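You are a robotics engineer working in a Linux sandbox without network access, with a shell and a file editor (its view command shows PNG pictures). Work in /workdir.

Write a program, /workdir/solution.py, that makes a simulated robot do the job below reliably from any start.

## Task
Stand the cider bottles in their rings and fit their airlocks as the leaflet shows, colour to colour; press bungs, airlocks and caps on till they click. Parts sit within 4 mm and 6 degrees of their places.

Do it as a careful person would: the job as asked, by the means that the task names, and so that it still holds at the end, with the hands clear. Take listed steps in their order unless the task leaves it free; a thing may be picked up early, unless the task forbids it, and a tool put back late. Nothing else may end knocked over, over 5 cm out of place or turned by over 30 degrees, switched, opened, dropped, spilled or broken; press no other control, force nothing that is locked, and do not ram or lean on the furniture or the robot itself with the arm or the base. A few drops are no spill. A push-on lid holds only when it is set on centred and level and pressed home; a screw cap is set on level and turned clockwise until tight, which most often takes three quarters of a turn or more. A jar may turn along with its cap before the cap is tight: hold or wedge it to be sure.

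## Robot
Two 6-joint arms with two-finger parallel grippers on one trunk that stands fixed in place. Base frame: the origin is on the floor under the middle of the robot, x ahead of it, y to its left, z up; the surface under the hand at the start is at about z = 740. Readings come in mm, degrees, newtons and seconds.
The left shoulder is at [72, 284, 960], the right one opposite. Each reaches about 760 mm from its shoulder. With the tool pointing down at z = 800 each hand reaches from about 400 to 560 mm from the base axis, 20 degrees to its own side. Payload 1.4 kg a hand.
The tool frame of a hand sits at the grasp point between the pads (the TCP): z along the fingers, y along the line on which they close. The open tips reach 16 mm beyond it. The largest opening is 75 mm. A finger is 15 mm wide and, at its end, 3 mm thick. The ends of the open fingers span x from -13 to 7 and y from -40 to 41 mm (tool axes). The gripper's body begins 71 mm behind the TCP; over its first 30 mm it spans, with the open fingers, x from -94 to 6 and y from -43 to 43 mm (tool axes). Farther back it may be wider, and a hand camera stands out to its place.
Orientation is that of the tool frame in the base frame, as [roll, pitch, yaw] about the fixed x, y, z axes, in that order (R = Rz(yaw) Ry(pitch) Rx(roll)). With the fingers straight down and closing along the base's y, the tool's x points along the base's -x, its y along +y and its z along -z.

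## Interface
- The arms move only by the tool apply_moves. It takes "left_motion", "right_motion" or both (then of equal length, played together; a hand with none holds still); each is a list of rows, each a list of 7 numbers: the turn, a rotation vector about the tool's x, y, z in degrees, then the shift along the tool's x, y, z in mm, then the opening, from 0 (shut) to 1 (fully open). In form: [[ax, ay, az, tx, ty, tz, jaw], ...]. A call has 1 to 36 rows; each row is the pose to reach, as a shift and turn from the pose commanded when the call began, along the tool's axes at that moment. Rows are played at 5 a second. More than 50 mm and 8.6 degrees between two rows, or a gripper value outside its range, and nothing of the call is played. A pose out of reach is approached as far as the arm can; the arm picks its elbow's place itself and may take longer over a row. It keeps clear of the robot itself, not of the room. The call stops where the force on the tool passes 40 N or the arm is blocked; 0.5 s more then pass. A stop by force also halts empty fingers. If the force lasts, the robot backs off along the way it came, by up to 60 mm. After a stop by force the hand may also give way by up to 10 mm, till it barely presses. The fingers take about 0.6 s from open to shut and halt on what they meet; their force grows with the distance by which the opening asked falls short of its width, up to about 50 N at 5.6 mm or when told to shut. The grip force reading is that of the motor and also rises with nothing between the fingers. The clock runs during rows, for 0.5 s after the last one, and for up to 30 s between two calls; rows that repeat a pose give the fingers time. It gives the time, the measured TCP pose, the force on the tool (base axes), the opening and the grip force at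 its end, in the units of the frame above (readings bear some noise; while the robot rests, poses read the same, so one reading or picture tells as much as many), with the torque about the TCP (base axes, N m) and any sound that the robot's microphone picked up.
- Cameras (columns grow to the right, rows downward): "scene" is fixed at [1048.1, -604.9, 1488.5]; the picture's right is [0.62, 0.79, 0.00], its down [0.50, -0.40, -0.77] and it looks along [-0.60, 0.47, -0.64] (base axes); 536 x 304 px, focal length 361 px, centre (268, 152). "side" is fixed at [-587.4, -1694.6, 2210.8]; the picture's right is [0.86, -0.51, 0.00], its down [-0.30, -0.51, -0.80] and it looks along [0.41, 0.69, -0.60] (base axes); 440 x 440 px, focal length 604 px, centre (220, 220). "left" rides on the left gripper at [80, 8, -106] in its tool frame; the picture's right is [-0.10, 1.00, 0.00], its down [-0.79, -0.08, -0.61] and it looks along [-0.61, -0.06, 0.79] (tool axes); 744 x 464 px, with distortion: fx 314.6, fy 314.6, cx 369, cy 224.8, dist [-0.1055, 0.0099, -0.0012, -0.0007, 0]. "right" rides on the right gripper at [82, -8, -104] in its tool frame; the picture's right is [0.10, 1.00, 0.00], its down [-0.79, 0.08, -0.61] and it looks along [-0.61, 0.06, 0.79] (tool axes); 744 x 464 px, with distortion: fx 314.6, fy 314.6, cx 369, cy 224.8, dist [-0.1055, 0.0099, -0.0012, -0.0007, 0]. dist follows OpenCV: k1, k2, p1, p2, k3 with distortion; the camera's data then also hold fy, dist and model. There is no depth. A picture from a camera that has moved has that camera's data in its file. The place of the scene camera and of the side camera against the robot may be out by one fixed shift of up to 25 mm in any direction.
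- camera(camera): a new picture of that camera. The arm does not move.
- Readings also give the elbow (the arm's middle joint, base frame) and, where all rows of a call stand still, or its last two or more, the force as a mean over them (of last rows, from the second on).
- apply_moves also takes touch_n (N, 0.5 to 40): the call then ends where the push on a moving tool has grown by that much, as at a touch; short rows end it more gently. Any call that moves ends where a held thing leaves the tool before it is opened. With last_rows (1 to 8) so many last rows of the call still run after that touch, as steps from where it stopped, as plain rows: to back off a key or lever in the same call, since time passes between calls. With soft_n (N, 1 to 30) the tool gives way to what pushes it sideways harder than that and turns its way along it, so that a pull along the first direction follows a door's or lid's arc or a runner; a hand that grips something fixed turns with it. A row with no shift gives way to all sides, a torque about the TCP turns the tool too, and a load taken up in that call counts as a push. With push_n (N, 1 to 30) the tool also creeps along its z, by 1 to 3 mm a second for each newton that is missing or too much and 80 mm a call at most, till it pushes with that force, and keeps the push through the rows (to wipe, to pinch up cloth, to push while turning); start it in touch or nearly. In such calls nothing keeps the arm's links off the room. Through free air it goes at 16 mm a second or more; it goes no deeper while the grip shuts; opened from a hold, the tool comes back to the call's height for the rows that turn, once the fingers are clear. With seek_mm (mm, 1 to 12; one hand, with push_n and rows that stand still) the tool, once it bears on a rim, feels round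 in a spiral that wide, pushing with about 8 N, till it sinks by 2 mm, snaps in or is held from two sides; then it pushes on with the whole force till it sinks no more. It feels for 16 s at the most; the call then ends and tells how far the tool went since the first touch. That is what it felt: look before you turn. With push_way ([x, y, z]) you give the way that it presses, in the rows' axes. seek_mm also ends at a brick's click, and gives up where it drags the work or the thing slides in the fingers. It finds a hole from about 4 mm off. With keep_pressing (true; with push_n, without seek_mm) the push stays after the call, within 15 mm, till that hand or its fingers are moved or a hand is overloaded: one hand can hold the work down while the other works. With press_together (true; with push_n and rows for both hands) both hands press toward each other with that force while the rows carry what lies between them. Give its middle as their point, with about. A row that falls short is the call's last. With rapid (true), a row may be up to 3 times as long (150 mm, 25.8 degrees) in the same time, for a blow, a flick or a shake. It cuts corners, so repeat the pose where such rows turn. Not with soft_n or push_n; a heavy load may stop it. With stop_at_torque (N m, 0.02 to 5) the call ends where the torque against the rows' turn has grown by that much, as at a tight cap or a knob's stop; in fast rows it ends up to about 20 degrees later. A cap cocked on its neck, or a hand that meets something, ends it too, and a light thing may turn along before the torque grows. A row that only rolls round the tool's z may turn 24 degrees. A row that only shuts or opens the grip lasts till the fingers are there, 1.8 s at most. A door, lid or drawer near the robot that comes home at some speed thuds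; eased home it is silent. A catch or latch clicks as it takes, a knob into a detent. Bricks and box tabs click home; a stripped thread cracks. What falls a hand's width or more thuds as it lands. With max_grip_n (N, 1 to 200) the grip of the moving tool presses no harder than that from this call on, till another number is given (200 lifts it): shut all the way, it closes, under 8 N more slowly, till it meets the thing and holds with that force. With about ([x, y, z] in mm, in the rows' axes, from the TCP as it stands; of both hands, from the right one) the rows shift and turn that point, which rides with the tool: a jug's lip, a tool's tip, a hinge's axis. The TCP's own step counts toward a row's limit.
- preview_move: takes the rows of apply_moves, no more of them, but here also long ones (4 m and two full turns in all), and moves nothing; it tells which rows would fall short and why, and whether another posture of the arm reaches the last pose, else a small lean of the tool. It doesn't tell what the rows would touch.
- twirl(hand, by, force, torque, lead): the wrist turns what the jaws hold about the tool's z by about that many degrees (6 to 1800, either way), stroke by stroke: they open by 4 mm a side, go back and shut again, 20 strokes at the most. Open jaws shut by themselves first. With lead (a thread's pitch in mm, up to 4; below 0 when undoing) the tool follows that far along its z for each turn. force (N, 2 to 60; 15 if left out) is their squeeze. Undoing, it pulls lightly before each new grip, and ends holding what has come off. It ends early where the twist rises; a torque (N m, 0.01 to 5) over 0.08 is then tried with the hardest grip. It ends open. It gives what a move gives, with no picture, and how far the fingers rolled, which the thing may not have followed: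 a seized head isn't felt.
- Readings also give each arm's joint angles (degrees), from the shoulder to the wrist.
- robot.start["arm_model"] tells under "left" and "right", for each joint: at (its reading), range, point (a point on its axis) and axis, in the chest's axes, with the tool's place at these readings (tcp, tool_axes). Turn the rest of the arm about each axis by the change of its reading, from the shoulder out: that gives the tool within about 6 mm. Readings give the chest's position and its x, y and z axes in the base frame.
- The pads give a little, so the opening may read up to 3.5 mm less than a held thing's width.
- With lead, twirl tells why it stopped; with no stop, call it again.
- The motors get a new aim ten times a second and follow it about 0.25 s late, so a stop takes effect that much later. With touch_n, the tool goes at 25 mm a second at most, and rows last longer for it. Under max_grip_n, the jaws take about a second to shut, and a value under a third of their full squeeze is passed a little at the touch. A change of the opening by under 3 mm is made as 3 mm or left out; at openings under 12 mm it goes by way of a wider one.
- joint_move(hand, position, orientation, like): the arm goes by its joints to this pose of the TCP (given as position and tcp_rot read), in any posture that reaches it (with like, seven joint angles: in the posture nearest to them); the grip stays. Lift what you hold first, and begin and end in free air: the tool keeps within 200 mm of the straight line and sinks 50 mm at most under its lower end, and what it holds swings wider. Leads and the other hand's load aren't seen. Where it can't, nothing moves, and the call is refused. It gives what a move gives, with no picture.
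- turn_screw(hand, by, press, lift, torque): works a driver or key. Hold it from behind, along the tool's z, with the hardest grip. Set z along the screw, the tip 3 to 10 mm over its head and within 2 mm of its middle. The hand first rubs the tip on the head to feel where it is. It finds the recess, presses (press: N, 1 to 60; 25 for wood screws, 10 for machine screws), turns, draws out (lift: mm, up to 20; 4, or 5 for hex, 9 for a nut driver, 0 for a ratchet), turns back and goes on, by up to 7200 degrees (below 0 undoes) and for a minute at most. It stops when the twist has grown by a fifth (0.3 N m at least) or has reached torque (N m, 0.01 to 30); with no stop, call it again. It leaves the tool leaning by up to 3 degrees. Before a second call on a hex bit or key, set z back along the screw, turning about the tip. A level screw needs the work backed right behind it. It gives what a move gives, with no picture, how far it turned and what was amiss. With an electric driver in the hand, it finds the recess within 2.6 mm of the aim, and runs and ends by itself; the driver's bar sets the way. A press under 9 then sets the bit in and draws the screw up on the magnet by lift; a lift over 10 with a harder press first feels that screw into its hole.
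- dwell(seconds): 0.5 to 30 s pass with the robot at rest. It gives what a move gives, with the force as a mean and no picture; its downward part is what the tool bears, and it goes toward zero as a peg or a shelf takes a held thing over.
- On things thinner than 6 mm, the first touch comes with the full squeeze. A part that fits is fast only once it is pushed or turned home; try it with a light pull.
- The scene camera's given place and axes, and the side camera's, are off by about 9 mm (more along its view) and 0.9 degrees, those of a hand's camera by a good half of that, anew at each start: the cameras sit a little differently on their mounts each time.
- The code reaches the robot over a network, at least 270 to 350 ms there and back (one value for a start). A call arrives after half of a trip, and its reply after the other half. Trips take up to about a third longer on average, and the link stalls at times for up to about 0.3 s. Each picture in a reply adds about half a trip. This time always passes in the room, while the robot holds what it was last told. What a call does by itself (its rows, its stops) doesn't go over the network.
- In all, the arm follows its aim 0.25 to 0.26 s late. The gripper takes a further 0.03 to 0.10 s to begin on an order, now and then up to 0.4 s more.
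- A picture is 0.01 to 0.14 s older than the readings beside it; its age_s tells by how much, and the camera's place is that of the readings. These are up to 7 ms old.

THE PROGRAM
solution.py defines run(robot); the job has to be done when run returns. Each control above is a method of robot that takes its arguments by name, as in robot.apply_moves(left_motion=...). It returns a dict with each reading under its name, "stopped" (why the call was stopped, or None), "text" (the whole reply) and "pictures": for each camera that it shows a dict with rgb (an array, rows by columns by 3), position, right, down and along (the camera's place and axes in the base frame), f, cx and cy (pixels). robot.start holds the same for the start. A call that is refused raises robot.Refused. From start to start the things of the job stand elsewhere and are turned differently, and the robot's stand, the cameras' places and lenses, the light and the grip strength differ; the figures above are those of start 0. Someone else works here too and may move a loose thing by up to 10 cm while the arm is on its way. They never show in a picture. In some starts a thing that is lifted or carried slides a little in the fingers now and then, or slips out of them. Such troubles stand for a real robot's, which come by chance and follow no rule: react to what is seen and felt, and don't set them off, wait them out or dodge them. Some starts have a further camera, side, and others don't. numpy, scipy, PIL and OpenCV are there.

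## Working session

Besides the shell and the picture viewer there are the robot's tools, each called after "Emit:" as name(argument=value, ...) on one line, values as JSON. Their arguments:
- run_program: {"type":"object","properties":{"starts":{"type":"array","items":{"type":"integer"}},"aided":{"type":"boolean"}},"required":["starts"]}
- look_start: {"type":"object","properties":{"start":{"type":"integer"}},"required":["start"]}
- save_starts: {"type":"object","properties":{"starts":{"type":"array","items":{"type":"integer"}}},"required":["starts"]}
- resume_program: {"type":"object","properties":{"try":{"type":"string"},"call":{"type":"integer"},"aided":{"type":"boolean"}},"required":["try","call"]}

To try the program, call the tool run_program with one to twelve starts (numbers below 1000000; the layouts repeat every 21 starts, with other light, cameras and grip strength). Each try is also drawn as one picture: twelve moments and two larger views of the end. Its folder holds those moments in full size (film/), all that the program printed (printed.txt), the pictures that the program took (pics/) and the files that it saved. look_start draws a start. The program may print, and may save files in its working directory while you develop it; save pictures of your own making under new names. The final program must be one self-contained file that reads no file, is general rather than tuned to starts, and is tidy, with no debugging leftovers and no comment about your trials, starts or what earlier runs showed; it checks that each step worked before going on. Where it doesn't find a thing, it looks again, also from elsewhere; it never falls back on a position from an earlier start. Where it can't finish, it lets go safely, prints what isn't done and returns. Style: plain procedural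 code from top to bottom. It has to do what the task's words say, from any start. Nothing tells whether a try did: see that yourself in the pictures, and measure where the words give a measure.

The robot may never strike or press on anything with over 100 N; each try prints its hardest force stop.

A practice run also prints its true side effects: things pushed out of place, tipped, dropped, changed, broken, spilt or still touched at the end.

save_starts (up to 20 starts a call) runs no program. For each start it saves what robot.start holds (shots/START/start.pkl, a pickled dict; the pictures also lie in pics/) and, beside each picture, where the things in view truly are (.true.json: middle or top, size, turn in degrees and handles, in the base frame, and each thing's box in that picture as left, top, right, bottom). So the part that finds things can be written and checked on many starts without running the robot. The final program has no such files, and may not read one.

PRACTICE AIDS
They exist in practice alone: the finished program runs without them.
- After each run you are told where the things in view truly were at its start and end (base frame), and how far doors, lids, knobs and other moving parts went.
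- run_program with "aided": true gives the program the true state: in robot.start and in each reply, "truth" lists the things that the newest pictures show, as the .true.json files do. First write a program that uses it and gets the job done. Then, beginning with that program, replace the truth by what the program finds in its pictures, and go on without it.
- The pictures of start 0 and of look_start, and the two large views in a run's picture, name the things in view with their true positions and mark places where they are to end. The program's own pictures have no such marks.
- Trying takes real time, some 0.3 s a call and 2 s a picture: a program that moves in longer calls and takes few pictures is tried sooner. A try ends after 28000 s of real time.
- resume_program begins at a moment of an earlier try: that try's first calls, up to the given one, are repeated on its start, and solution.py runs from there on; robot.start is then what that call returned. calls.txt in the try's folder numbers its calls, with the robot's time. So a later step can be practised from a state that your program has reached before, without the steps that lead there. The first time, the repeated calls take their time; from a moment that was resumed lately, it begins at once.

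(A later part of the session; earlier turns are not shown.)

```bash
cd /workdir && cat src/1_model.py src/2_see.py
```

```text
"""Stand the cider bottles in their rings and fit bungs, airlocks, floats and caps to them.

The hand cameras match outlines of known shapes; one Kalman filter keeps the poses of all things
together with the errors of both arms and cameras.  Units: mm, degrees, newtons; base frame.
"""
import cv2
import numpy as np

X, Y, Z = np.eye(3)
TABLE = 740.0
TRAY = TABLE + 20
COLOURS = ("red", "green", "blue")
HUES = (None, *COLOURS, "yellow", "white")
STEPS = ("bottle", "bung", "airlock", "float", "cap")


class Record:
    """A plain bundle of named values."""

    def __init__(self, **values):
        vars(self).update(values)


class Setback(Exception):
    """A step did not work; the message says how."""


world = Record()


# ---------------------------------------------------------------- geometry

def turn(vector):
    """Rotation matrix of a rotation vector."""
    return cv2.Rodrigues(np.radians(np.asarray(vector, float)))[0]


def angles(R):
    """Rotation vector of a rotation matrix."""
    return np.degrees(cv2.Rodrigues(np.ascontiguousarray(R))[0].ravel())


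def norm(v):
    return np.sqrt((v * v).sum(-1))


def unit(v):
    return v / (norm(v)[..., None] + 1e-12)


def heading(v):
    return np.degrees(np.arctan2(v[..., 1], v[..., 0]))


def level(angle):
    """Horizontal unit vector(s) with this heading."""
    a = np.radians(angle)
    return np.stack([np.cos(a), np.sin(a), 0 * a], -1)


def wrap(angle):
    return (angle + 180) % 360 - 180


def between(a, b):
    return np.degrees(np.arccos(np.clip(unit(a) @ unit(b), -1, 1)))


def aligning(a, b):
    """The least rotation that takes direction a to direction b."""
    return turn(unit(np.cross(a, b)) * between(a, b))


def compose(a, b):
    """Pose b, given in the frame of pose a, in a's parent frame; a pose is (position, rotation)."""
    return a[0] + a[1] @ b[0], a[1] @ b[1]


def invert(a):
    return -a[1].T @ a[0], a[1].T


def aimed(azimuth, tilt, bank=0.0):
    """Tool rotation(s): the fingers lean from straight down towards the azimuth; the jaws' line rises by the bank."""
    t, b = np.radians(tilt)[..., None], np.radians(bank)[..., None]
    ahead, left = level(azimuth), level(azimuth + 90)
    along = ahead * np.sin(t) + (left * np.sin(b) - Z * np.cos(b)) * np.cos(t)
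    across = left * np.cos(b) + Z * np.sin(b) + 0 * t
    return np.stack([np.cross(across, along), across, along], -1)


def is_standing(pose):
    return abs(pose[1][2, 2]) > 0.75


def leaning(yaw, lean):
    """Rotation of a thing that leans back so far that its foot swings towards this heading."""
    return turn(Z * yaw) @ turn(Y * -lean)


# ---------------------------------------------------------------- arm

LINKS = np.array([[20, 0, 0], [0, 0, 264], [-60, 0, 245], [0, 0, 74], [0, 0, 0], [44, 0, 166.3]])
AXES = np.array([Z, Y, Y, Y, X, Z])
LIMITS = np.array([[-140, -85, 21, -85, -85, -115], [140, 115, 170, 85, 85, 115]])
MASSES = ((1.4, 1, 0.5), (1.0, 2, 0.5), (0.45, 2, 1), (0.4, 3, 1), (0.9, 5, 0.4))  # kg, link, share of it
COMPLIANCE = np.array([0.15, 0.15, 0.16, 3.8, 3.8, 3.8])  # degrees per N m

# An arm's errors: joint offsets, passing joint play, sag per N m, shift and turn of its foot and of
# its camera, and the bias of edges in its pictures (px).
OFFSET, PLAY, SAG, FOOT, MOUNT = (slice(k, k + 6) for k in range(0, 30, 6))
BIAS, ERRORS = 30, 31
ERROR_MEAN = np.r_[0, 0.6, -1.3, 1.1, 0, 0, np.zeros(6), 0, 0.04, 0.06, 0.15, 0.4, 0,
                   0.5, 0.5, -5, -0.15, -0.85, 0, np.zeros(7)]
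ERROR_SIGMA = np.r_[0.6, 0.7, 1.0, 2.8, 1.5, 2.5, 0.16, 0.1, 0.1, 0.15, 0.2, 0.2, 0, 0.04, 0.07, 0.25, 0.4, 0.1,
                    3, 3, 3.5, 0.3, 0.45, 0, 5.5, 5.5, 5.5, 0.4, 0.4, 0.4, 0.25]
HOME = np.array([0, 20, 80, 80, 0, 0.0])  # the posture round which the read position is about right


def chain(arm, q):
    """Joint origins (then the TCP), joint axes and the tool's rotation at joint angles q."""
    points, axes, R = [arm.base], [], np.eye(3)
    for angle, axis, link in zip(q, AXES, LINKS):
        axes.append(R @ axis)
        R = R @ turn(axis * angle)
        points.append(points[-1] + R @ link)
    return np.array(points), np.array(axes), R


def forward(arm, q):
    points, _, R = chain(arm, q)
    return points[-1], R


def inverse(arm, p, R):
    """Joint angles for tool pose(s); out of reach, the elbow's angle falls below its limit."""
    wrist = p - R @ LINKS[5] - arm.base
    yaw = heading(wrist)
    ahead, left = (np.einsum("...i,...ij->...j", level(yaw + a), R) for a in (0, 90))
    bend = np.arcsin(np.clip(-left[..., 2], -1, 1))
    pitch = np.arctan2(ahead[..., 2], R[..., 2, 2]) % (2 * np.pi)
    roll = np.arctan2(left[..., 0], left[..., 1])
    out = norm(wrist[..., :2]) - LINKS[0, 0] - LINKS[3, 2] * np.sin(pitch)
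    up = wrist[..., 2] - LINKS[3, 2] * np.cos(pitch)
    upper, fore = norm(LINKS[1]), norm(LINKS[2])
    fold = np.arccos(np.clip((out ** 2 + up ** 2 - upper ** 2 - fore ** 2) / (2 * upper * fore), -1, 1))
    shoulder = np.arctan2(out, up) - np.arctan2(fore * np.sin(fold), upper + fore * np.cos(fold))
    elbow = fold - np.arctan2(LINKS[2, 0], LINKS[2, 2])
    return np.degrees(np.stack([np.radians(yaw), shoulder, elbow, pitch - shoulder - elbow, bend, roll], -1))


def jacobian(arm, q, point):
    """Shift of a point on the tool (mm) and its turn (degrees) for each degree of each joint."""
    points, axes, _ = chain(arm, q)
    return np.hstack([np.radians(np.cross(axes, point - points[:6])), axes]).T


def weight_torques(arm, q):
    points, axes, _ = chain(arm, q)
    torques = np.zeros(6)
    for mass, link, share in MASSES:
        centre = points[link] + share * (points[link + 1] - points[link])
        lever = centre - points[:link + 1]
        torques[:link + 1] += mass * 0.00981 * (lever[:, 0] * axes[:link + 1, 1] - lever[:, 1] * axes[:link + 1, 0])
    return torques


def joint_error(arm, q):
    """How far the joints truly stand from their readings q."""
    return arm.errors[OFFSET] + arm.errors[PLAY] + arm.errors[SAG] * weight_torques(arm, q)


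def true_pose(arm, q):
    return compose(foot_error(arm), forward(arm, q + joint_error(arm, q)))


def foot_error(arm):
    R = turn(arm.errors[FOOT][3:])
    return arm.base + arm.errors[FOOT][:3] - R @ arm.base, R


# ---------------------------------------------------------------- shapes

def lathe(*profile):
    """Corner points of a convex piece with these (height, radius) rings."""
    return np.concatenate([r * level(np.arange(0, 360, 10.0)) + h * Z for h, r in profile])


def block(xs, ys, zs):
    return np.array([[x, y, z] for x in xs for y in ys for z in zs], float)


# Convex pieces from the foot up, each with whether it bears the thing's colour.
PIECES = {
    "ring": [(lathe((0, 37.5), (20, 37.5)), True)],
    "bottle": [(lathe((0, 31), (25, 33)), False), (lathe((25, 33.1), (85, 33.1)), True),
               (lathe((85, 33.1), (100, 33), (122, 16)), False), (lathe((122, 16), (145, 17)), False)],
    "bung": [(lathe((0, 10.4), (3.3, 11.7), (12, 11.9)), True), (lathe((12, 17), (25.2, 17), (26, 16.2)), True)],
    "airlock": [(lathe((0, 2.8), (4, 4.3), (16, 4.4)), True), (lathe((16.2, 8.4), (30, 8.4)), True),
                (lathe((30.2, 12), (34.4, 17.1), (47, 17), (82, 16.9)), True)],
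    "float": [(lathe((0, 11.2), (42, 11.1), (44, 9.7)), True)],
    "cap": [(lathe((0, 19.9), (12.5, 20), (14, 18.7)), True)],
    "rack": [(block((-90, 90), (-30, 30), (0, 29.9)), False), (block((-90, 90), (-30, 30), (30,)), True)],
}
# Cylinders (radius, from, to) that enclose each round thing.
CYLINDERS = {
    "ring": [(38, 0, 22)], "bottle": [(33, 0, 108), (25, 108, 118), (17, 118, 145)],
    "bung": [(11.5, 0, 12), (17, 12, 26)], "airlock": [(4.5, 0, 16), (8.5, 16, 30), (17, 30, 82)],
    "float": [(11, 0, 44)], "cap": [(20, 0, 14)],
}
LENGTH = {kind: pieces[-1][2] for kind, pieces in CYLINDERS.items()}
RADIUS = {kind: max(piece[0] for piece in pieces) for kind, pieces in CYLINDERS.items()}
FALLEN = {"bottle": (90,), "bung": (63, 90), "airlock": (90,), "float": (90,)}  # leans of things on their side
SEAT = {"bottle": 0, "bung": 133, "airlock": 143, "float": 177, "cap": 216}     # height of each foot in a stack


def resting(kind, spot, yaw, lean):
    """The pose in which a thing, leaning so, touches the ground with its middle over the spot."""
    R = leaning(yaw, lean)
    lowest = min((points @ R[2]).min() for points, _ in PIECES[kind])
    return spot - R[:, 2] * [1, 1, 0] * LENGTH.get(kind, 0) / 2 - Z * lowest, R


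# One finger in the tool frame, y from its pad: the outline near its tip, and its whole body.
FINGER_EDGE = np.array([[-25.9, 0, -10], [-6.15, 0, 14.8], [5.8, -0.2, 14], [5.8, 2.5, 14],
                        [5.8, 7.25, -12.7], [5.8, 16.55, -35]])
FINGER_BODY = np.vstack([FINGER_EDGE, block((6, -58), (0, 24), (-52, -70))])
PALM = block((6, -96), (-46, 46), (-68, -100))


def finger(points, width, side):
    return (points + Y * width / 2) * [1, side, 1]


# ---------------------------------------------------------------- the filter

def new_world(robot):
    """Set up both arms and all things of the job, none of them found yet."""
    world.robot, world.clicks, world.leaflet, world.table = robot, 0, None, None
    world.arms = [Record(name=name, base=np.array([60, side * 300, 960.0]), side=side, slot=k * ERRORS,
                         errors=ERROR_MEAN.copy(), last_q=None, trim=np.zeros(6), jaw=1.0, load=None, burden=0.0,
                         parked=False)
                  for k, (name, side) in enumerate((("left", 1), ("right", -1)))]
    names = [(kind, colour) for kind in ("ring", "bottle", "bung", "cap", "airlock") for colour in COLOURS]
    names += [("rack", "yellow")] + [("float", "white")] * 3
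    world.things = [Record(kind=kind, colour=colour, slot=2 * ERRORS + 6 * k, pose=None, holder=None, squash=0.0,
                           stack=[kind], seat=None, fitted=False, failures=0, laid_ready=False, seen=None,
                           last_seen=None, lost=False, ends_known=True, safe_at=0 * X)
                    for k, (kind, colour) in enumerate(names)]
    world.cov = np.zeros((2 * ERRORS + 6 * len(names),) * 2)
    take_readings(robot.start)
    for arm in world.arms:
        root = np.eye(ERRORS)
        root[FOOT, OFFSET][:3] = -jacobian(arm, HOME, forward(arm, HOME)[0])[:3]
        own = slice(arm.slot, arm.slot + ERRORS)
        world.cov[own, own] = root * ERROR_SIGMA ** 2 @ root.T
        arm.command = read_joints(arm)
        arm.mount = compose(invert(arm.reading), given_pose(robot.start["pictures"][arm.name]))


def the(kind, colour):
    return next(t for t in world.things if t.kind == kind and t.colour == colour)


def slots(thing):
    return slice(thing.slot, thing.slot + 6)


def assume(thing, pose, sigma, holder=None):
    """Forget what was known of a thing's pose and start from this one."""
    thing.pose, thing.holder = pose, holder
    world.cov[slots(thing), :] = world.cov[:, slots(thing)] = 0
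    loosen(thing, sigma)


def loosen(thing, sigma):
    """Allow that a thing has shifted and turned: about the TCP if held, about its middle if it lies."""
    root = np.eye(6)
    if thing.holder or not is_standing(thing.pose):
        root[:3, 3:] = np.radians(np.cross(np.eye(3), thing.pose[0] - (0 if thing.holder else middle_of(thing))).T)
    world.cov[slots(thing), slots(thing)] += root * np.square(sigma, dtype=float) @ root.T


def let_play(arm, q):
    """Joint play is forgotten as the joints travel."""
    if arm.last_q is not None:
        keep = np.exp(-np.abs(q - arm.last_q).max() / 25 - 0.1)
        play = np.arange(ERRORS)[PLAY] + arm.slot
        arm.errors[PLAY] *= keep
        world.cov[play, :] *= keep
        world.cov[:, play] *= keep
        world.cov[play, play] += (1 - keep ** 2) * ERROR_SIGMA[PLAY] ** 2
    arm.last_q = q


def sensitivity(view, thing, pose):
    """How the thing's pose against the camera, and the edge bias, depend on the filter's state."""
    A = np.zeros((11, len(world.cov)))
    own = A[:, view.arm.slot:view.arm.slot + ERRORS]
    R = view.tool[1]
    own[:3, MOUNT] = np.hstack([-R, -np.radians(np.cross(R.T, pose[0] - view.camera[0]).T)])
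    own[3:6, MOUNT] = np.hstack([0 * R, -R])
    own[6, BIAS] = 1
    if thing.holder:
        A[:6, slots(thing)] = np.kron(np.eye(2), R)
    else:
        own[:6, OFFSET] = own[:6, PLAY] = -jacobian(view.arm, view.q, pose[0])
        own[:6, SAG] = own[:6, OFFSET] * weight_torques(view.arm, view.q)
        own[:6, FOOT] = -np.eye(6)
        own[:3, FOOT][:, 3:] = -np.radians(np.cross(np.eye(3), pose[0] - view.arm.base).T)
        A[:6, slots(thing)] = np.eye(6)
    return A


def correct(step):
    for arm in world.arms:
        arm.errors += step[arm.slot:arm.slot + ERRORS]
    for thing in world.things:
        if thing.pose:
            thing.pose = moved(thing.pose, step[slots(thing)])


def moved(pose, twist):
    return pose[0] + twist[:3], turn(twist[3:6]) @ pose[1]


def absorb(view, match):
    """Take a match into the filter."""
    gain = world.cov @ match.A.T
    correct(gain @ match.pull)
    world.cov -= gain @ match.weight @ gain.T
    world.cov = (world.cov + world.cov.T) / 2
    place_camera(view)


# ---------------------------------------------------------------- pictures

FAR = 60000  # the distance noted at pixels that show no known thing


def take_readings(reply):
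    for arm in world.arms:
        roll, pitch, yaw = reply[arm.name + "_tcp_rot"]
        arm.reading = np.array(reply[arm.name + "_position"], float), turn(Z * yaw) @ turn(Y * pitch) @ turn(X * roll)
        arm.width = reply[arm.name + "_gripper_width"]


def read_joints(arm):
    return inverse(arm, *arm.reading)


def given_pose(picture):
    u, _, vt = np.linalg.svd(np.array([picture["right"], picture["down"], picture["along"]], float).T)
    return np.array(picture["position"], float), u @ vt


def packed(field):
    """A field of values from -1 to 1 as bytes."""
    return np.clip(128.5 + 128 * field, 0, 255).astype(np.uint8)


def unpacked(values):
    return values.astype(np.float32) / 128 - 1


def make_view(arm, picture):
    """A picture with its camera and its colour fields; the camera's given place renews the arm's reading."""
    arm.reading = compose(given_pose(picture), invert(arm.mount))
    rgb = cv2.GaussianBlur(picture["rgb"].astype(np.float32), (0, 0), 0.6)
    view = Record(arm=arm, lens=dict(picture, rgb=None), rgb=np.rint(rgb).astype(np.uint8), q=read_joints(arm),
                  width=arm.width)
    r, g, b = cv2.split(cv2.GaussianBlur(rgb, (0, 0), 0.6))
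    scale = np.maximum(np.maximum(r, g), b) + 20
    tints = {"red": r - g - 1.2 * np.maximum(g - b, 0), "green": g - np.maximum(r, b),
             "blue": b - np.maximum(r, 0.5 * (r + g)), "yellow": g - b - np.maximum(r - g, 0)}
    view.tints = {colour: packed(tint / scale - np.median((tint / scale)[:200:4, ::4]))
                  for colour, tint in tints.items()}
    view.tints["dark"] = packed(1 - np.log(scale) / 3)
< truncated lines 379-409 >
...e(image, pixels):
    grid = pixels.reshape(len(pixels), -1, 2).astype(np.float32)
    values = cv2.remap(image, grid, None, cv2.INTER_LINEAR, borderMode=cv2.BORDER_REPLICATE)
    return values.reshape(pixels.shape[:-1] + image.shape[2:]).astype(np.float32)


def lookup(mask, pixels):
    u, v = np.rint(pixels).astype(int).T
    return mask[np.clip(v, 0, mask.shape[0] - 1), np.clip(u, 0, mask.shape[1] - 1)]


def in_front(view, points):
    return ((points - view.camera[0]) @ view.camera[1][:, 2]).min() > 10


def rim(view, points):
    """Points every few pixels round a convex piece's silhouette, and the way the silhouette runs."""
    local = (points - view.camera[0]) @ view.camera[1]
    flat = (local[:, :2] / np.maximum(local[:, 2:], 10) * view.lens["f"]).astype(np.float32)
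    corners = cv2.convexHull(flat, returnPoints=False).ravel()
    corners = np.r_[corners, corners[0]]
    lengths = norm(np.diff(flat[corners], axis=0)) + 1e-6
    marks = np.r_[0, np.cumsum(lengths)]
    at = np.linspace(0, marks[-1], int(np.clip(marks[-1] / 3, 12, 90)), endpoint=False) + 1e-7
    k = np.searchsorted(marks, at) - 1
    runs = np.diff(points[corners], axis=0)[k]
    return points[corners][k] + runs * ((at - marks[k]) / lengths[k])[:, None], unit(runs)


def paint(mask, view, points, value):
    cv2.fillPoly(mask, [np.clip(project(view, points) * 8, -3e4, 3e4).astype(np.int32)], value, shift=3)


def pose_in(view, thing):
    return compose(view.tool, thing.pose) if thing.holder else thing.pose


def pieces_of(thing, pose):
    """The convex pieces of a thing and of what is fitted to it; a held one is squashed between the jaws."""
    parts = [(kind, SEAT[kind] if k else 0) for k, kind in enumerate(thing.stack) if k == 0 or kind != "float"]
    R = pose[1] @ (np.eye(3) - thing.squash * np.outer(*thing.pose[1][[1, 1]])) if thing.holder else pose[1]
    return [(pose[0] + (points + Z * height) @ R.T, coloured)
            for kind, height in parts for points, coloured in PIECES[kind]]


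def paint_thing(mask, view, thing):
    for points, _ in pieces_of(thing, pose_in(view, thing)):
        paint(mask, view, rim(view, points)[0], 1)


def mark_hidden(view):
    """Note what the palm hides, what the whole hand hides, and the foremost thing and colour at each pixel."""
    mask = np.ones(view.rgb.shape[:2], np.uint8)
    mask[1:-1, 1:-1] = 0
    grow = np.ones((9, 9), np.uint8)
    paint(mask, view, rim(view, view.tool[0] + PALM @ view.tool[1].T)[0], 1)
    view.behind_palm = cv2.dilate(mask, grow)
    for side in (1, -1):
        paint(mask, view, rim(view, view.tool[0] + finger(FINGER_BODY, view.width, side) @ view.tool[1].T)[0], 1)
    if view.arm.load:
        paint_thing(mask, view, view.arm.load)
    view.behind_hand = cv2.dilate(mask, grow)
    view.nearest, view.owner, view.hue = np.full(mask.shape, FAR, np.uint16), np.zeros_like(mask), np.zeros_like(mask)
    pieces = [(FAR if thing.kind == "ring" else norm(points.mean(0) - view.camera[0]), points, coloured, thing)
              for thing in world.things if thing.pose and not thing.holder
              for points, coloured in pieces_of(thing, thing.pose)]
    for distance, points, coloured, thing in sorted(pieces, key=lambda piece: -piece[0]):
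        if in_front(view, points):
            points = rim(view, points)[0]
            paint(view.nearest, view, points, distance)
            paint(view.owner, view, points, thing.slot)
            paint(view.hue, view, points, coloured * HUES.index(thing.colour))
    for thing in world.things:
        if thing.pose and thing.kind in ("ring", "rack") and view.camera[0][2] < TABLE + 250:
            mark_top(view, thing)


def mark_top(view, thing):
    """Note how far off the top of a low, wide thing is at each pixel: it hides what lies beyond."""
    points = pieces_of(thing, thing.pose)[-1][0]
    top = points[points[:, 2] > points[:, 2].max() - 5]
    top = np.linspace(top, np.roll(top, 1, 0), 12).reshape(-1, 3) if thing.kind == "rack" else top
    top = top[(top - view.camera[0]) @ view.camera[1][:, 2] > 10]
    if len(top) > 3:
        region = np.zeros_like(view.owner)
        paint(region, view, rim(view, top)[0], 1)
        rows, columns = np.nonzero(cv2.dilate(region, np.ones((5, 5)))[::2, ::2])
        if len(rows):
            depth = np.full(region[::2, ::2].shape, FAR, np.float32)
            depth[rows, columns] = norm(cast(view, 2 * np.c_[columns, rows], top[:, 2].mean()) - view.camera[0])
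            depth = cv2.resize(depth, region.shape[::-1], interpolation=cv2.INTER_NEAREST) + 4
            front = depth < view.nearest
            view.nearest[front], view.owner[front] = depth[front], thing.slot


def normals_at(view, points, runs):
    pixels = project(view, points)
    tangents = unit(project(view, points + 0.05 * runs) - pixels)
    return pixels, np.c_[tangents[:, 1], -tangents[:, 0]]


def outline(view, thing, pose):
    """The visible border of a thing's colour: points, pixels, outward normals, share in view, and a mask."""
    if thing.kind == "fingers":
        at = np.r_[np.linspace(0.2, 0.9, 8), 1.4, 1.6, 2.5, 2.5, np.linspace(3.15, 3.85, 8), np.linspace(4.2, 4.8, 6)]
        k = at.astype(int)
        runs = np.diff(FINGER_EDGE, axis=0)[k]
        edge = FINGER_EDGE[k] + runs * (at - k)[:, None]
        points = pose[0] + np.vstack([finger(edge, view.width, side) for side in (1, -1)]) @ pose[1].T
        runs = np.vstack([runs, runs * [-1, 1, -1]]) @ pose[1].T
        return Record(points=points, share=1.0, **dict(zip(("pixels", "normals"), normals_at(view, points, runs))))
    pieces = sorted(pieces_of(thing, pose), key=lambda piece: -norm(piece[0].mean(0) - view.camera[0]))
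    ids, rims = np.zeros(view.rgb.shape[:2], np.uint8), []
    for k, (points, coloured) in enumerate(pieces, 1):
        points, runs = rim(view, points)
        paint(ids, view, points, k)
        rims.append((points, runs, np.full(len(points), k)))
    points, runs, own = map(np.concatenate, zip(*rims))
    pixels, normals = normals_at(view, points, runs)
    coloured = np.array([False] + [piece[1] for piece in pieces])
    inside, outside = lookup(ids, pixels - 1.5 * normals), lookup(ids, pixels + 2 * normals)
    border = (inside == own) & (outside < own) & (coloured[own] != coloured[outside])
    shown = border & (lookup(view.behind_palm if thing.holder else view.behind_hand, pixels) == 0)
    covered = lookup(view.nearest, pixels) < norm(points - view.camera[0]) + 3
    shown &= ~covered | (lookup(view.owner, pixels) == thing.slot)
    normals[~coloured[own]] *= -1
    beside = pixels + 2.5 * normals
    shown &= (lookup(view.hue, beside) != HUES.index(thing.colour)) | (lookup(view.owner, beside) == thing.slot)
    return Record(points=points[shown], pixels=pixels[shown], normals=normals[shown],
                  share=shown.sum() / max(border.sum(), len(own) * 0.25), ids=ids, coloured=coloured)


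def contrast(view, colour, inner, outer):
    """0 to 1: how much these pairs of pixels look like the inside and the outside of a thing."""
    if colour == "white":
        a, b = sample(view.rgb, inner), sample(view.rgb, outer)
        pale = np.clip((a.min(-1) / (a.max(-1) + 1) - 0.5) * 10, 0, 1)
        return pale * np.clip((norm(a - b) / (norm(b) + 60) - 0.015) / 0.06, 0, 1)
    a, b = (unpacked(sample(view.tints[colour], pixels)) for pixels in (inner, outer))
    step = (a - b) / (0.15 + 0.3 * np.maximum(b, 0))
    return np.clip(step * (2 if colour == "yellow" else 1), 0, 1)


def best_shift(view, colour, line, reach):
    """The shift of an outline, within so many pixels, that lays it best on edges of this colour."""
    steps = np.linspace(-reach, reach, 2 * int(min(reach / 1.5, 20) + 1) + 1)
    shifts = np.stack(np.meshgrid(steps, steps), -1).reshape(-1, 2)
    every = len(line.pixels) // 50 + 1
    pixels, normals = line.pixels[::every] + shifts[:, None], line.normals[::every] * max(2, reach / 15)
    scores = contrast(view, colour, pixels - normals, pixels + normals).mean(1) - 0.03 * norm(shifts) / reach
    return shifts[scores.argmax()], scores.max()


def edge_offsets(view, colour, line, span):
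    """For each outline point, how far along its normal the edge lies, and whether there is one."""
    at = np.arange(-span - 2, span + 2.01, 0.5)
    pixels = line.pixels[:, None] + at[:, None] * line.normals[:, None]
    rgb = sample(view.rgb, pixels)
    gate = contrast(view, colour, pixels[:, :-8], pixels[:, 8:])
    strength = gate * norm(rgb[:, 2:-6] - rgb[:, 6:-2]) / (1 + (at[4:-4] / span) ** 2)
    k, rows = strength.argmax(1), np.arange(len(rgb))
    window = rgb[rows[:, None], k[:, None] + np.arange(9)]
    slope = np.maximum((np.diff(window, axis=1) * (window[:, -1] - window[:, 0])[:, None]).sum(-1), 0) ** 2 + 1e-6
    offsets = at[k + 4] + (slope * np.arange(-1.75, 2, 0.5)).sum(1) / slope.sum(1)
    return offsets, (gate[rows, k] > 0.45) & (np.abs(offsets) < span)


def fit(view, thing, reach=None):
    """Fit a thing's outline to the picture, starting from and held by what the filter knows.

    The unknowns are its shift and turn, the edge bias, this outline's own shift and bias, and its squash.
    """
    start = pose_in(view, thing)
    line = outline(view, thing, start)
    if len(line.points) < 10 or line.share < 0.25:
        return None
    A = sensitivity(view, thing, start)
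    scale = view.lens["f"] / norm(line.points.mean(0) - view.camera[0])
    give = 0.3 * thing.squash if thing.holder else 0
    own = np.array([0.25, 0.25, 0.2 + 0.12 * scale]) + scale * {"ring": 1.0, "rack": 0.5}.get(thing.kind, 0)
    prior = A @ world.cov @ A.T + np.diag(np.r_[np.zeros(7), own, give] ** 2)
    bias, jaws = view.arm.errors[BIAS], view.tool[1][:, 1]
    twist, pose = np.zeros(11), start
    for span in (None, 4, 2.5, 2):
        slope = np.stack([((project(view, line.points + 0.05 * axis) - line.pixels) * line.normals).sum(1) / 0.05
                          for axis in (X, Y, Z)], 1)
        ones, spokes = np.ones(len(slope)), line.points - pose[0]
        J = np.c_[slope, np.radians(np.cross(spokes, slope)), ones, line.normals, ones, (spokes @ jaws) * (slope @ jaws)]
        if span is None:
            reach = reach or np.clip(3.5 * np.sqrt(np.percentile(((J @ prior) * J).sum(1), 80)), 3, 70)
            shift, quality = best_shift(view, thing.colour, line, reach)
            if quality < 0.3:
                return None
            misses, weights = line.normals @ shift, ones / 4
        else:
            offsets, found = edge_offsets(view, thing.colour, line, span + (span == 4) * min(reach / 8, 3))
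            misses = offsets - bias - J[:, 6:] @ twist[6:]
            weights = found / 0.25 * min(1, 60 / len(ones))
        target, trust = misses + J @ twist, weights
        for _ in range(4):
            info = J.T @ (J * trust[:, None])
            ease = np.linalg.inv(np.eye(11) + info @ prior)
            pull = ease @ (J.T @ (trust * target))
            misses = target - J @ prior @ pull
            trust = weights / (1 + (misses / ((span or 4) * 0.3)) ** 2)
        twist = prior @ pull
        pose = moved(start, twist)
        if span != 2:
            line = outline(view, thing, pose)
            if len(line.points) < 10:
                return None
    good = found & (np.abs(misses) < 0.7 + 0.2 * scale)
    return Record(score=good.mean(), count=good.sum(), surprise=np.sqrt(max(pull @ twist, 0)), pose=pose, line=line,
                  A=A, pull=pull, weight=ease @ info, misses=misses, found=found)


def in_plain_view(view, thing, pose):
    """A mask of the pixels at which neither the hand nor a nearer thing would hide this thing."""
    free = (view.behind_palm if thing.holder else view.behind_hand) == 0
    return free & ((view.nearest > norm(pose[0] - view.camera[0])) | (view.owner == thing.slot))


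def looks_right(view, thing, match):
    """Whether a fitted outline is filled as this kind of thing would be."""
    if thing.colour != "white":
        floor, least, most = {"ring": (0.25, 0.15, 0.92), "bottle": (0.08, 0.55, 1)}.get(thing.kind, (0.08, 0.7, 1))
        region = match.line.coloured[match.line.ids] & in_plain_view(view, thing, match.pose)
        inside = unpacked(view.tints[thing.colour][region])
        if not len(inside) or not least <= (inside > floor).mean() <= most:
            return False
    return thing.holder is not None or ends_agree(view, thing, match.pose) >= 0


def ends_agree(view, thing, pose):
    """1 if a picture shows a thing's ends as they would be in this pose, -1 if it shows them otherwise, else 0."""
    kind, (p, R) = thing.kind, pose
    if is_fallen_bottle(thing, pose):
        return cider_agrees(view, thing, pose)
    for end, sign in ((LENGTH[kind], 1), (0, -1)) if kind in ("bung", "cap", "float") else ():
        radius = 9.8 if kind == "float" else 11.5 if end else 8.5
        pixels = project(view, p + (Z * end + np.vstack([0 * X, lathe((0, radius))])) @ R.T)
        facing = sign * R[:, 2] @ unit(view.camera[0] - p - end * R[:, 2]) > 0.4
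        if facing and lookup(in_plain_view(view, thing, pose), pixels)[0]:
            light = sample(view.rgb, pixels).sum(1)
            hole = light[0] < (0.66 * np.percentile(light[1:], 70) if kind == "float" else 0.82 * np.median(light[1:]))
            hole |= kind == "bung" and unpacked(lookup(view.tints[thing.colour], pixels))[0] < 0.08
            return 1 if hole == (kind == "bung" or kind == "float" and not end) else -1
    return 0


def cider_agrees(view, bottle, pose):
    """The same for a lying bottle: the cider shows further beyond the label at its foot than at its shoulder."""
    p, axis = pose[0], pose[1][:, 2]
    sight = unit(p + 55 * axis - view.camera[0])
    frame = np.array([unit(np.cross(axis, sight)), -sight, axis])
    pixels = [project(view, p + block((-24, -20, 20, 24), (0,), heights) @ frame)
              for heights in ((5, 8, 11), (105, 102, 99))]
    shown = np.all([lookup(in_plain_view(view, bottle, pose), spots) for spots in pixels], axis=0)
    if abs(sight @ axis) > 0.6 or shown.sum() < 6:
        return 0
    foot, shoulder = (np.median((rgb[:, 0] - rgb[:, 2]) / (rgb[:, 0] + 20))
                      for rgb in (sample(view.rgb, spots[shown]) for spots in pixels))
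    return -1 if shoulder > foot + 0.1 or foot < 0.3 else int(foot > shoulder + 0.1)


def calibrate_on_fingers(arm, views):
    """Find where the camera sits on the hand from the outline of the open fingers."""
    picture = dict(views[-1].lens, rgb=sum(view.rgb / np.float32(len(views)) for view in views))
    view = make_view(Record(**vars(arm)), picture)
    view.width = np.mean([view.width for view in views])
    fingers = Record(kind="fingers", colour="dark", pose=(0 * X, np.eye(3)), holder=arm, squash=0.0,
                     slot=len(world.cov) - 6)
    for _ in range(2):
        match = fit(view, fingers, 45)
        if match:
            absorb(view, match)
```

```bash
cd /workdir && sed -n 143,182p src/2_see.py; cat src/3_find.py
```

```text
             "blue": b - np.maximum(r, 0.5 * (r + g)), "yellow": g - b - np.maximum(r - g, 0)}
    view.tints = {colour: packed(tint / scale - np.median((tint / scale)[:200:4, ::4]))
                  for colour, tint in tints.items()}
    view.tints["dark"] = packed(1 - np.log(scale) / 3)
    place_camera(view)
    return view


def place_camera(view):
    view.tool = true_pose(view.arm, view.q)
    view.camera = compose(view.tool, moved(view.arm.mount, view.arm.errors[MOUNT]))


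def project(view, points):
    local = (points - view.camera[0]) @ view.camera[1]
    depth = np.maximum(local[..., 2], 1)
    x, y = local[..., 0] / depth, local[..., 1] / depth
    k1, k2, p1, p2, k3 = view.lens["dist"]
    r2 = np.minimum(x * x + y * y, 4)
    gain = 1 + r2 * (k1 + r2 * (k2 + r2 * k3))
    u = x * gain + 2 * p1 * x * y + p2 * (r2 + 2 * x * x)
    v = y * gain + 2 * p2 * x * y + p1 * (r2 + 2 * y * y)
    return np.stack([view.lens["f"] * u + view.lens["cx"], view.lens["fy"] * v + view.lens["cy"]], -1)


def cast(view, pixels, height):
    """The points at this height that these pixels show."""
    lens = view.lens
    K = np.array([[lens["f"], 0, lens["cx"]], [0, lens["fy"], lens["cy"]], [0, 0, 1]])
    flat = cv2.undistortPoints(np.reshape(pixels, (-1, 1, 2)).astype(float), K, np.array(lens["dist"], float))[:, 0]
    rays = np.c_[flat, np.ones(len(flat))] @ view.camera[1].T
    return view.camera[0] + rays * ((height - view.camera[0][2]) / np.minimum(rays[:, 2:], -1e-3))


def sample(image, pixels):
    grid = pixels.reshape(len(pixels), -1, 2).astype(np.float32)
    values = cv2.remap(image, grid, None, cv2.INTER_LINEAR, borderMode=cv2.BORDER_REPLICATE)
    return values.reshape(pixels.shape[:-1] + image.shape[2:]).astype(np.float32)




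# ---------------------------------------------------------------- finding things

# For each kind: the height of the middle of its colour, and the least area of it (mm2) worth a try.
PATCH = {"ring": (15, 1500), "bottle": (50, 900), "bung": (18, 450), "cap": (10, 550), "airlock": (17, 600),
         "float": (30, 150), "rack": (25, 4000)}
LIKELY, SURE = 0.2, 0.8  # support for a pose: what one picture can give, and what takes several


def in_workspace(kind, point):
    """Whether a thing of the job may be at this point: within reach, near the others, and before the leaflet."""
    if world.table is not None and norm((world.table - point)[:, :2]).min() > (280 if kind == "bottle" else 170):
        return False
    if world.leaflet:
        (centre, R), half = world.leaflet
        depth, across, _ = (point - centre) @ R
        if depth > -half[0] and abs(across) < half[1] * 1.3:
            return False
    reach = min(norm((point - arm.base)[:2]) for arm in world.arms)
    return reach < 790 and (point[0] > 130 or abs(point[1]) > 450)


def paleness(view):
    """How much bluer than its surroundings each pixel is: white things stand out from wood."""
    if "white" not in view.tints:
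        blue = view.rgb[..., 2]
        view.tints["white"] = packed(blue / (cv2.medianBlur(blue.copy(), 61) + 8.0) - 1)
    return unpacked(view.tints["white"])


def seeds(view, thing, explained):
    """Middles of the patches of a thing's colour that no known thing explains."""
    tint = paleness(view) if thing.colour == "white" else unpacked(view.tints[thing.colour])
    mask = (tint > {"white": 0.04, "yellow": 0.085}.get(thing.colour, 0.17)) & (explained == 0) & (view.behind_hand == 0)
    mask = cv2.morphologyEx(mask.astype(np.uint8), cv2.MORPH_OPEN, np.ones((2, 2) if thing.kind == "ring" else (3, 3)))
    height, area = PATCH[thing.kind]
    height += TRAY if thing.kind == "ring" else TABLE
    found = []
    for contour in cv2.findContours(mask, cv2.RETR_EXTERNAL, cv2.CHAIN_APPROX_NONE)[0]:
        if len(contour) < 12:
            continue
        corner = contour[:, 0].min(0) - 1
        patch = np.zeros(contour[:, 0].max(0)[::-1] - corner[::-1] + 2, np.uint8)
        cv2.fillPoly(patch, [contour - corner], 1)
        middle = np.argwhere(patch).mean(0)[::-1] + corner
        centre, *beside = cast(view, middle + np.array([[0, 0], [1, 0], [0, 1]]), height)
        scale = view.lens["f"] / norm(centre - view.camera[0])
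        size = patch.sum() / scale ** 2
        smallest = area * (0.25 if thing.kind in ("bung", "cap") else 0.7)
        if size < smallest or (thing.colour == "white" and size > 4000) or not in_workspace(thing.kind, centre):
            continue
        found.append(centre)
        if size > 3 * area and thing.kind in ("bung", "cap", "airlock", "float"):
            depth = cv2.distanceTransform(patch, cv2.DIST_L2, 3)
            for _ in range(4):
                _, deepest, _, at = cv2.minMaxLoc(depth)
                point = cast(view, at + corner, height)[0]
                if deepest > 0.4 * RADIUS[thing.kind] * scale and norm(point - centre) > 14:
                    found.append(point)
                cv2.circle(depth, at, int(28 * scale), 0, -1)
    return found


def resting_spread(kind):
    """How exactly a thing rests in its usual way: shifts (mm) and turns (degrees); airlocks may lie on other parts."""
    return {"rack": [200, 200, 0.5, 0.2, 0.2, 30], "airlock": [200, 200, 3, 6, 6, 30]}.get(
        kind, [200, 200, 0.4, 0.3, 0.3, 0])


def resting_poses(thing, seed, eye):
    """Poses, with their spread, in which a thing seen at this point may rest; once work has begun it may have fallen."""
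    kind, ground = thing.kind, np.r_[seed[:2], TRAY if thing.kind == "ring" else TABLE]
    begun, leans = world.table is not None, [0] * (kind != "airlock")
    if kind == "rack":
        return [(resting(kind, ground, yaw, 0), resting_spread(kind)) for yaw in range(0, 180, 12)]
    leans += [180] * (begun and kind in UPSIDE_DOWN)
    poses = [(resting(kind, ground, 0, lean), resting_spread("cap")) for lean in leans]
    for lean in FALLEN.get(kind, ()) if begun or kind == "airlock" else ():
        low = ground + (seed - eye) * [1, 1, 0] * (TABLE + RADIUS[kind] - seed[2]) / (seed - eye)[2]
        off_centre = {"airlock": 11, "bottle": -17}.get(kind, 0)
        spread = resting_spread(kind) if kind == "airlock" else [200, 200, 0.8, 2.5, 2.5, 30]
        poses += [(resting(kind, low + level(yaw) * off_centre, yaw, lean), spread) for yaw in range(0, 360, 24)]
    return poses


def is_clear(thing, pose):
    """No other loose thing is known to be at this very place."""
    return all(other is thing or not other.pose or other.holder or other.kind == "ring"
               or norm(middle_of(other) - middle_of(thing, pose)) > (32 if other.kind == "bottle" else 16)
               for other in world.things)


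def middle_of(thing, pose=None):
    p, R = pose or thing.pose
    return p + R[:, 2] * LENGTH.get(thing.kind, 30) / 2


def on_axis(thing, height):
    return thing.pose[0] + thing.pose[1][:, 2] * height


def is_fallen_bottle(thing, pose):
    return thing.kind == "bottle" and not is_standing(pose)


def remember():
    return world.cov.copy(), [arm.errors.copy() for arm in world.arms], [thing.pose for thing in world.things]


def restore(memory):
    world.cov = memory[0].copy()
    for arm, errors in zip(world.arms, memory[1]):
        arm.errors = errors.copy()
    for thing, pose in zip(world.things, memory[2]):
        thing.pose = pose


def candidates(view, thing, near=None):
    """Poses in which a thing would explain an unexplained patch of its colour, the best first."""
    explained = np.zeros_like(view.behind_hand)
    for other in world.things:
        if other.pose and other is not thing and not other.holder:
            paint_thing(explained, view, other)
    tries, found, memory = [], [], remember()
    for seed in seeds(view, thing, cv2.dilate(explained, np.ones((3, 3)))):
        if near is None or norm((seed - near)[:2]) < 150:
            reach = 20 * view.lens["f"] / norm(seed - view.camera[0])
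            lines = [(outline(view, thing, pose), pose, sigma)
                     for pose, sigma in resting_poses(thing, seed, view.camera[0])]
            ranked = [(best_shift(view, thing.colour, line, reach)[1], pose, sigma, reach)
                      for line, pose, sigma in lines if line.share > 0.35 and len(line.points) >= 10]
            tries += sorted(ranked, key=lambda t: -t[0])[:5]
    for _, pose, sigma, reach in sorted(tries, key=lambda t: -t[0])[:10]:
        assume(thing, pose, sigma)
        match = fit(view, thing, reach)
        if (match and match.score > 0.65 and match.line.share > 0.35 and match.surprise < 4
                and is_clear(thing, match.pose) and looks_right(view, thing, match)):
            found.append((match, pose, sigma))
        restore(memory)
    return sorted(found, key=lambda f: -f[0].score * f[0].line.share - 0.05 * f[1][1][2, 2])


def track(view, thing):
    """Match a known thing where it is expected."""
    match = fit(view, thing)
    if match and match.score > 0.5 and match.count >= 10 and match.surprise < 4.5 and (
            thing.holder or len(thing.stack) > 1 or looks_right(view, thing, match)):
        absorb(view, match)
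        return match


def study(view):
    """Update all things that a picture shows, and note their matches."""
    let_play(view.arm, view.q)
    place_camera(view)
    mark_hidden(view)
    for thing in world.things:
        thing.seen = track(view, thing) if thing.pose and thing.holder in (None, view.arm) else None


def support(thing, views):
    """How strongly these pictures speak for the thing's pose (above 0) or against it."""
    total = 0.0
    for view in views:
        place_camera(view)
        share = outline(view, thing, thing.pose).share
        if share > 0.3:
            match = track(view, thing)
            total += share * ((match.score ** 2 if match else 0) - 0.3)
    return total


def locate(thing, views, near=None, least=LIKELY):
    """Find a thing afresh: of all poses that some picture suggests, take the one that most pictures bear out."""
    thing.pose = thing.holder = None
    for view in views:
        place_camera(view)
        mark_hidden(view)
    memory, tried, best = remember(), [], (least, None, None)
    for view in views:
        place_camera(view)
        for match, pose, sigma in candidates(view, thing, near):
            if all(norm(match.pose[0] - p) > 5 for p in tried):
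                tried.append(match.pose[0])
                assume(thing, pose, sigma)
                absorb(view, match)
                total = match.line.share * (match.score ** 2 - 0.3)
                total += support(thing, [other for other in views if other is not view])
                best = max(best, (total * (1 + 0.1 * pose[1][2, 2]), remember(), match), key=lambda b: b[0])
                restore(memory)
                place_camera(view)
        if best[0] > 4:
            break
    restore(best[1] or memory)
    thing.ends_known = True
    if best[2] and world.table is not None and (thing.kind == "float" or is_fallen_bottle(thing, thing.pose)):
        thing.ends_known = any(track(view, thing) and ends_agree(view, thing, thing.pose) > 0 for view in views)
    return best[2]


def locate_missing(views, least):
    for thing in world.things:
        if not thing.pose:
            locate(thing, views, least=least)


def refit(view, thing, poses, sigma, least):
    """Fit a thing from each of these poses and keep the best match, if its score is good enough."""
    memory, best = remember(), (least, None, None)
    for pose in poses:
        assume(thing, pose, sigma, thing.holder)
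        match = fit(view, thing)
        if match and match.score > best[0] and match.surprise < 4 and looks_right(view, thing, match):
            absorb(view, match)
            best = match.score, remember(), match
        restore(memory)
        place_camera(view)
    restore(best[1] or memory)
    place_camera(view)
    return best[2]


def swung(pose, pivot, lean):
    """A pose turned by this rotation vector about a point."""
    return pivot + turn(lean) @ (pose[0] - pivot), turn(lean) @ pose[1]


def find_askew(view, thing):
    """Find a part that has come to sit askew on its stack."""
    pivot = on_axis(thing, min(LENGTH[thing.kind] / 2, 13))
    leans = [0 * X, *(22 * level(np.arange(0, 360, 60.0)))]
    return refit(view, thing, [moved(swung(thing.pose, pivot, lean), np.r_[4 * Z, 0 * X]) for lean in leans],
                 [5, 5, 4, 10, 10, 0], 0.7)


def find_slid(view, thing):
    """Find a held part that has slid or swung in the fingers."""
    poses = [moved(swung(thing.pose, HOLD[thing.kind][1] * Z, Y * lean), np.r_[thing.pose[1][:, 2] * slide, 0 * X])
             for lean, slide in ((0, 0), (-15, 0), (15, 0), (-30, 0), (30, 0), (0, -9), (0, 9))]
    return refit(view, thing, poses, [4, 1, 4, 3, 8, 3], thing.seen.score + 0.12 if thing.seen else 0.6)


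def shows_float(view, bottle):
    """Whether the white top of a float shows in a stack's cup."""
    top = on_axis(bottle, SEAT["float"] + LENGTH["float"])
    away = unit((top - view.camera[0]) * [1, 1, 0])
    rgb = sample(view.rgb, project(view, top + 4 * away + lathe((0, 2), (0, 4))))
    return (rgb.min(1) / (rgb.max(1) + 1) > 0.72).mean() > 0.5


def find_leaflet(views):
    """The standing leaflet as a leaning box (pose, half sizes), from its bottom edge; None if no picture shows it."""
    edges = []
    for view in views:
        place_camera(view)
        pale = (paleness(view) > 0.07) & (view.behind_hand == 0) & (view.owner == 0)
        pale = cv2.morphologyEx(pale.astype(np.uint8), cv2.MORPH_OPEN, np.ones((2, 2)))
        for contour in cv2.findContours(pale, cv2.RETR_EXTERNAL, cv2.CHAIN_APPROX_SIMPLE)[0]:
            corners = cast(view, cv2.approxPolyDP(cv2.convexHull(contour), 4, True), TABLE)
            for a, b in zip(corners, np.roll(corners, 1, 0)):
                middle, back = (a + b) / 2, unit(np.cross(Z, b - a))
                back *= np.sign(back @ middle)
                faces_robot = back @ unit(middle * [1, 1, 0]) > 0.8 and 550 < norm(middle[:2]) < 950
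                if 150 < norm(a - b) < 460 and faces_robot and ((corners - middle) @ back).max() > 100:
                    edges.append((a, b, back))
    if not edges:
        return None
    ends = np.array([edge[:2] for edge in edges])
    on_line = [np.abs((ends - a) @ back).max(1) < 10 for a, _, back in edges]
    best = int(np.argmax([norm(ends[on, 0] - ends[on, 1]).sum() for on in on_line]))
    R = turn(Z * heading(edges[best][2])) @ turn(Y * 18)
    across = (ends[on_line[best]] - edges[best][0]) @ R[:, 1]
    centre = edges[best][0] + R @ [50, (across.min() + across.max()) / 2, 140]
    return (centre, R), np.array([50, max(np.ptp(across) / 2, 210), 160])


def map_table(views):
    """Calibrate both arms on their survey pictures and find all things in them."""
    for arm in world.arms:
        calibrate_on_fingers(arm, [view for view in views if view.arm is arm])
    blank = world.cov.copy()
    plain = [thing for thing in world.things if thing.kind in ("bung", "cap")]
    for view in views:
        study(view)
        for thing in plain:
            for match, pose, sigma in [] if thing.pose else candidates(view, thing)[:1]:
                if match.score > 0.85 and match.line.share > 0.9:
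                    assume(thing, pose, sigma)
                    absorb(view, match)
    for thing in world.things:
        if thing.pose is None or support(thing, views) < 1:
            locate(thing, views, least=SURE)
    world.cov = blank
    for thing in world.things:
        if thing.pose:
            assume(thing, thing.pose, np.minimum(resting_spread(thing.kind), 4))
    for view in views:
        study(view)
    world.leaflet = find_leaflet(views)
```

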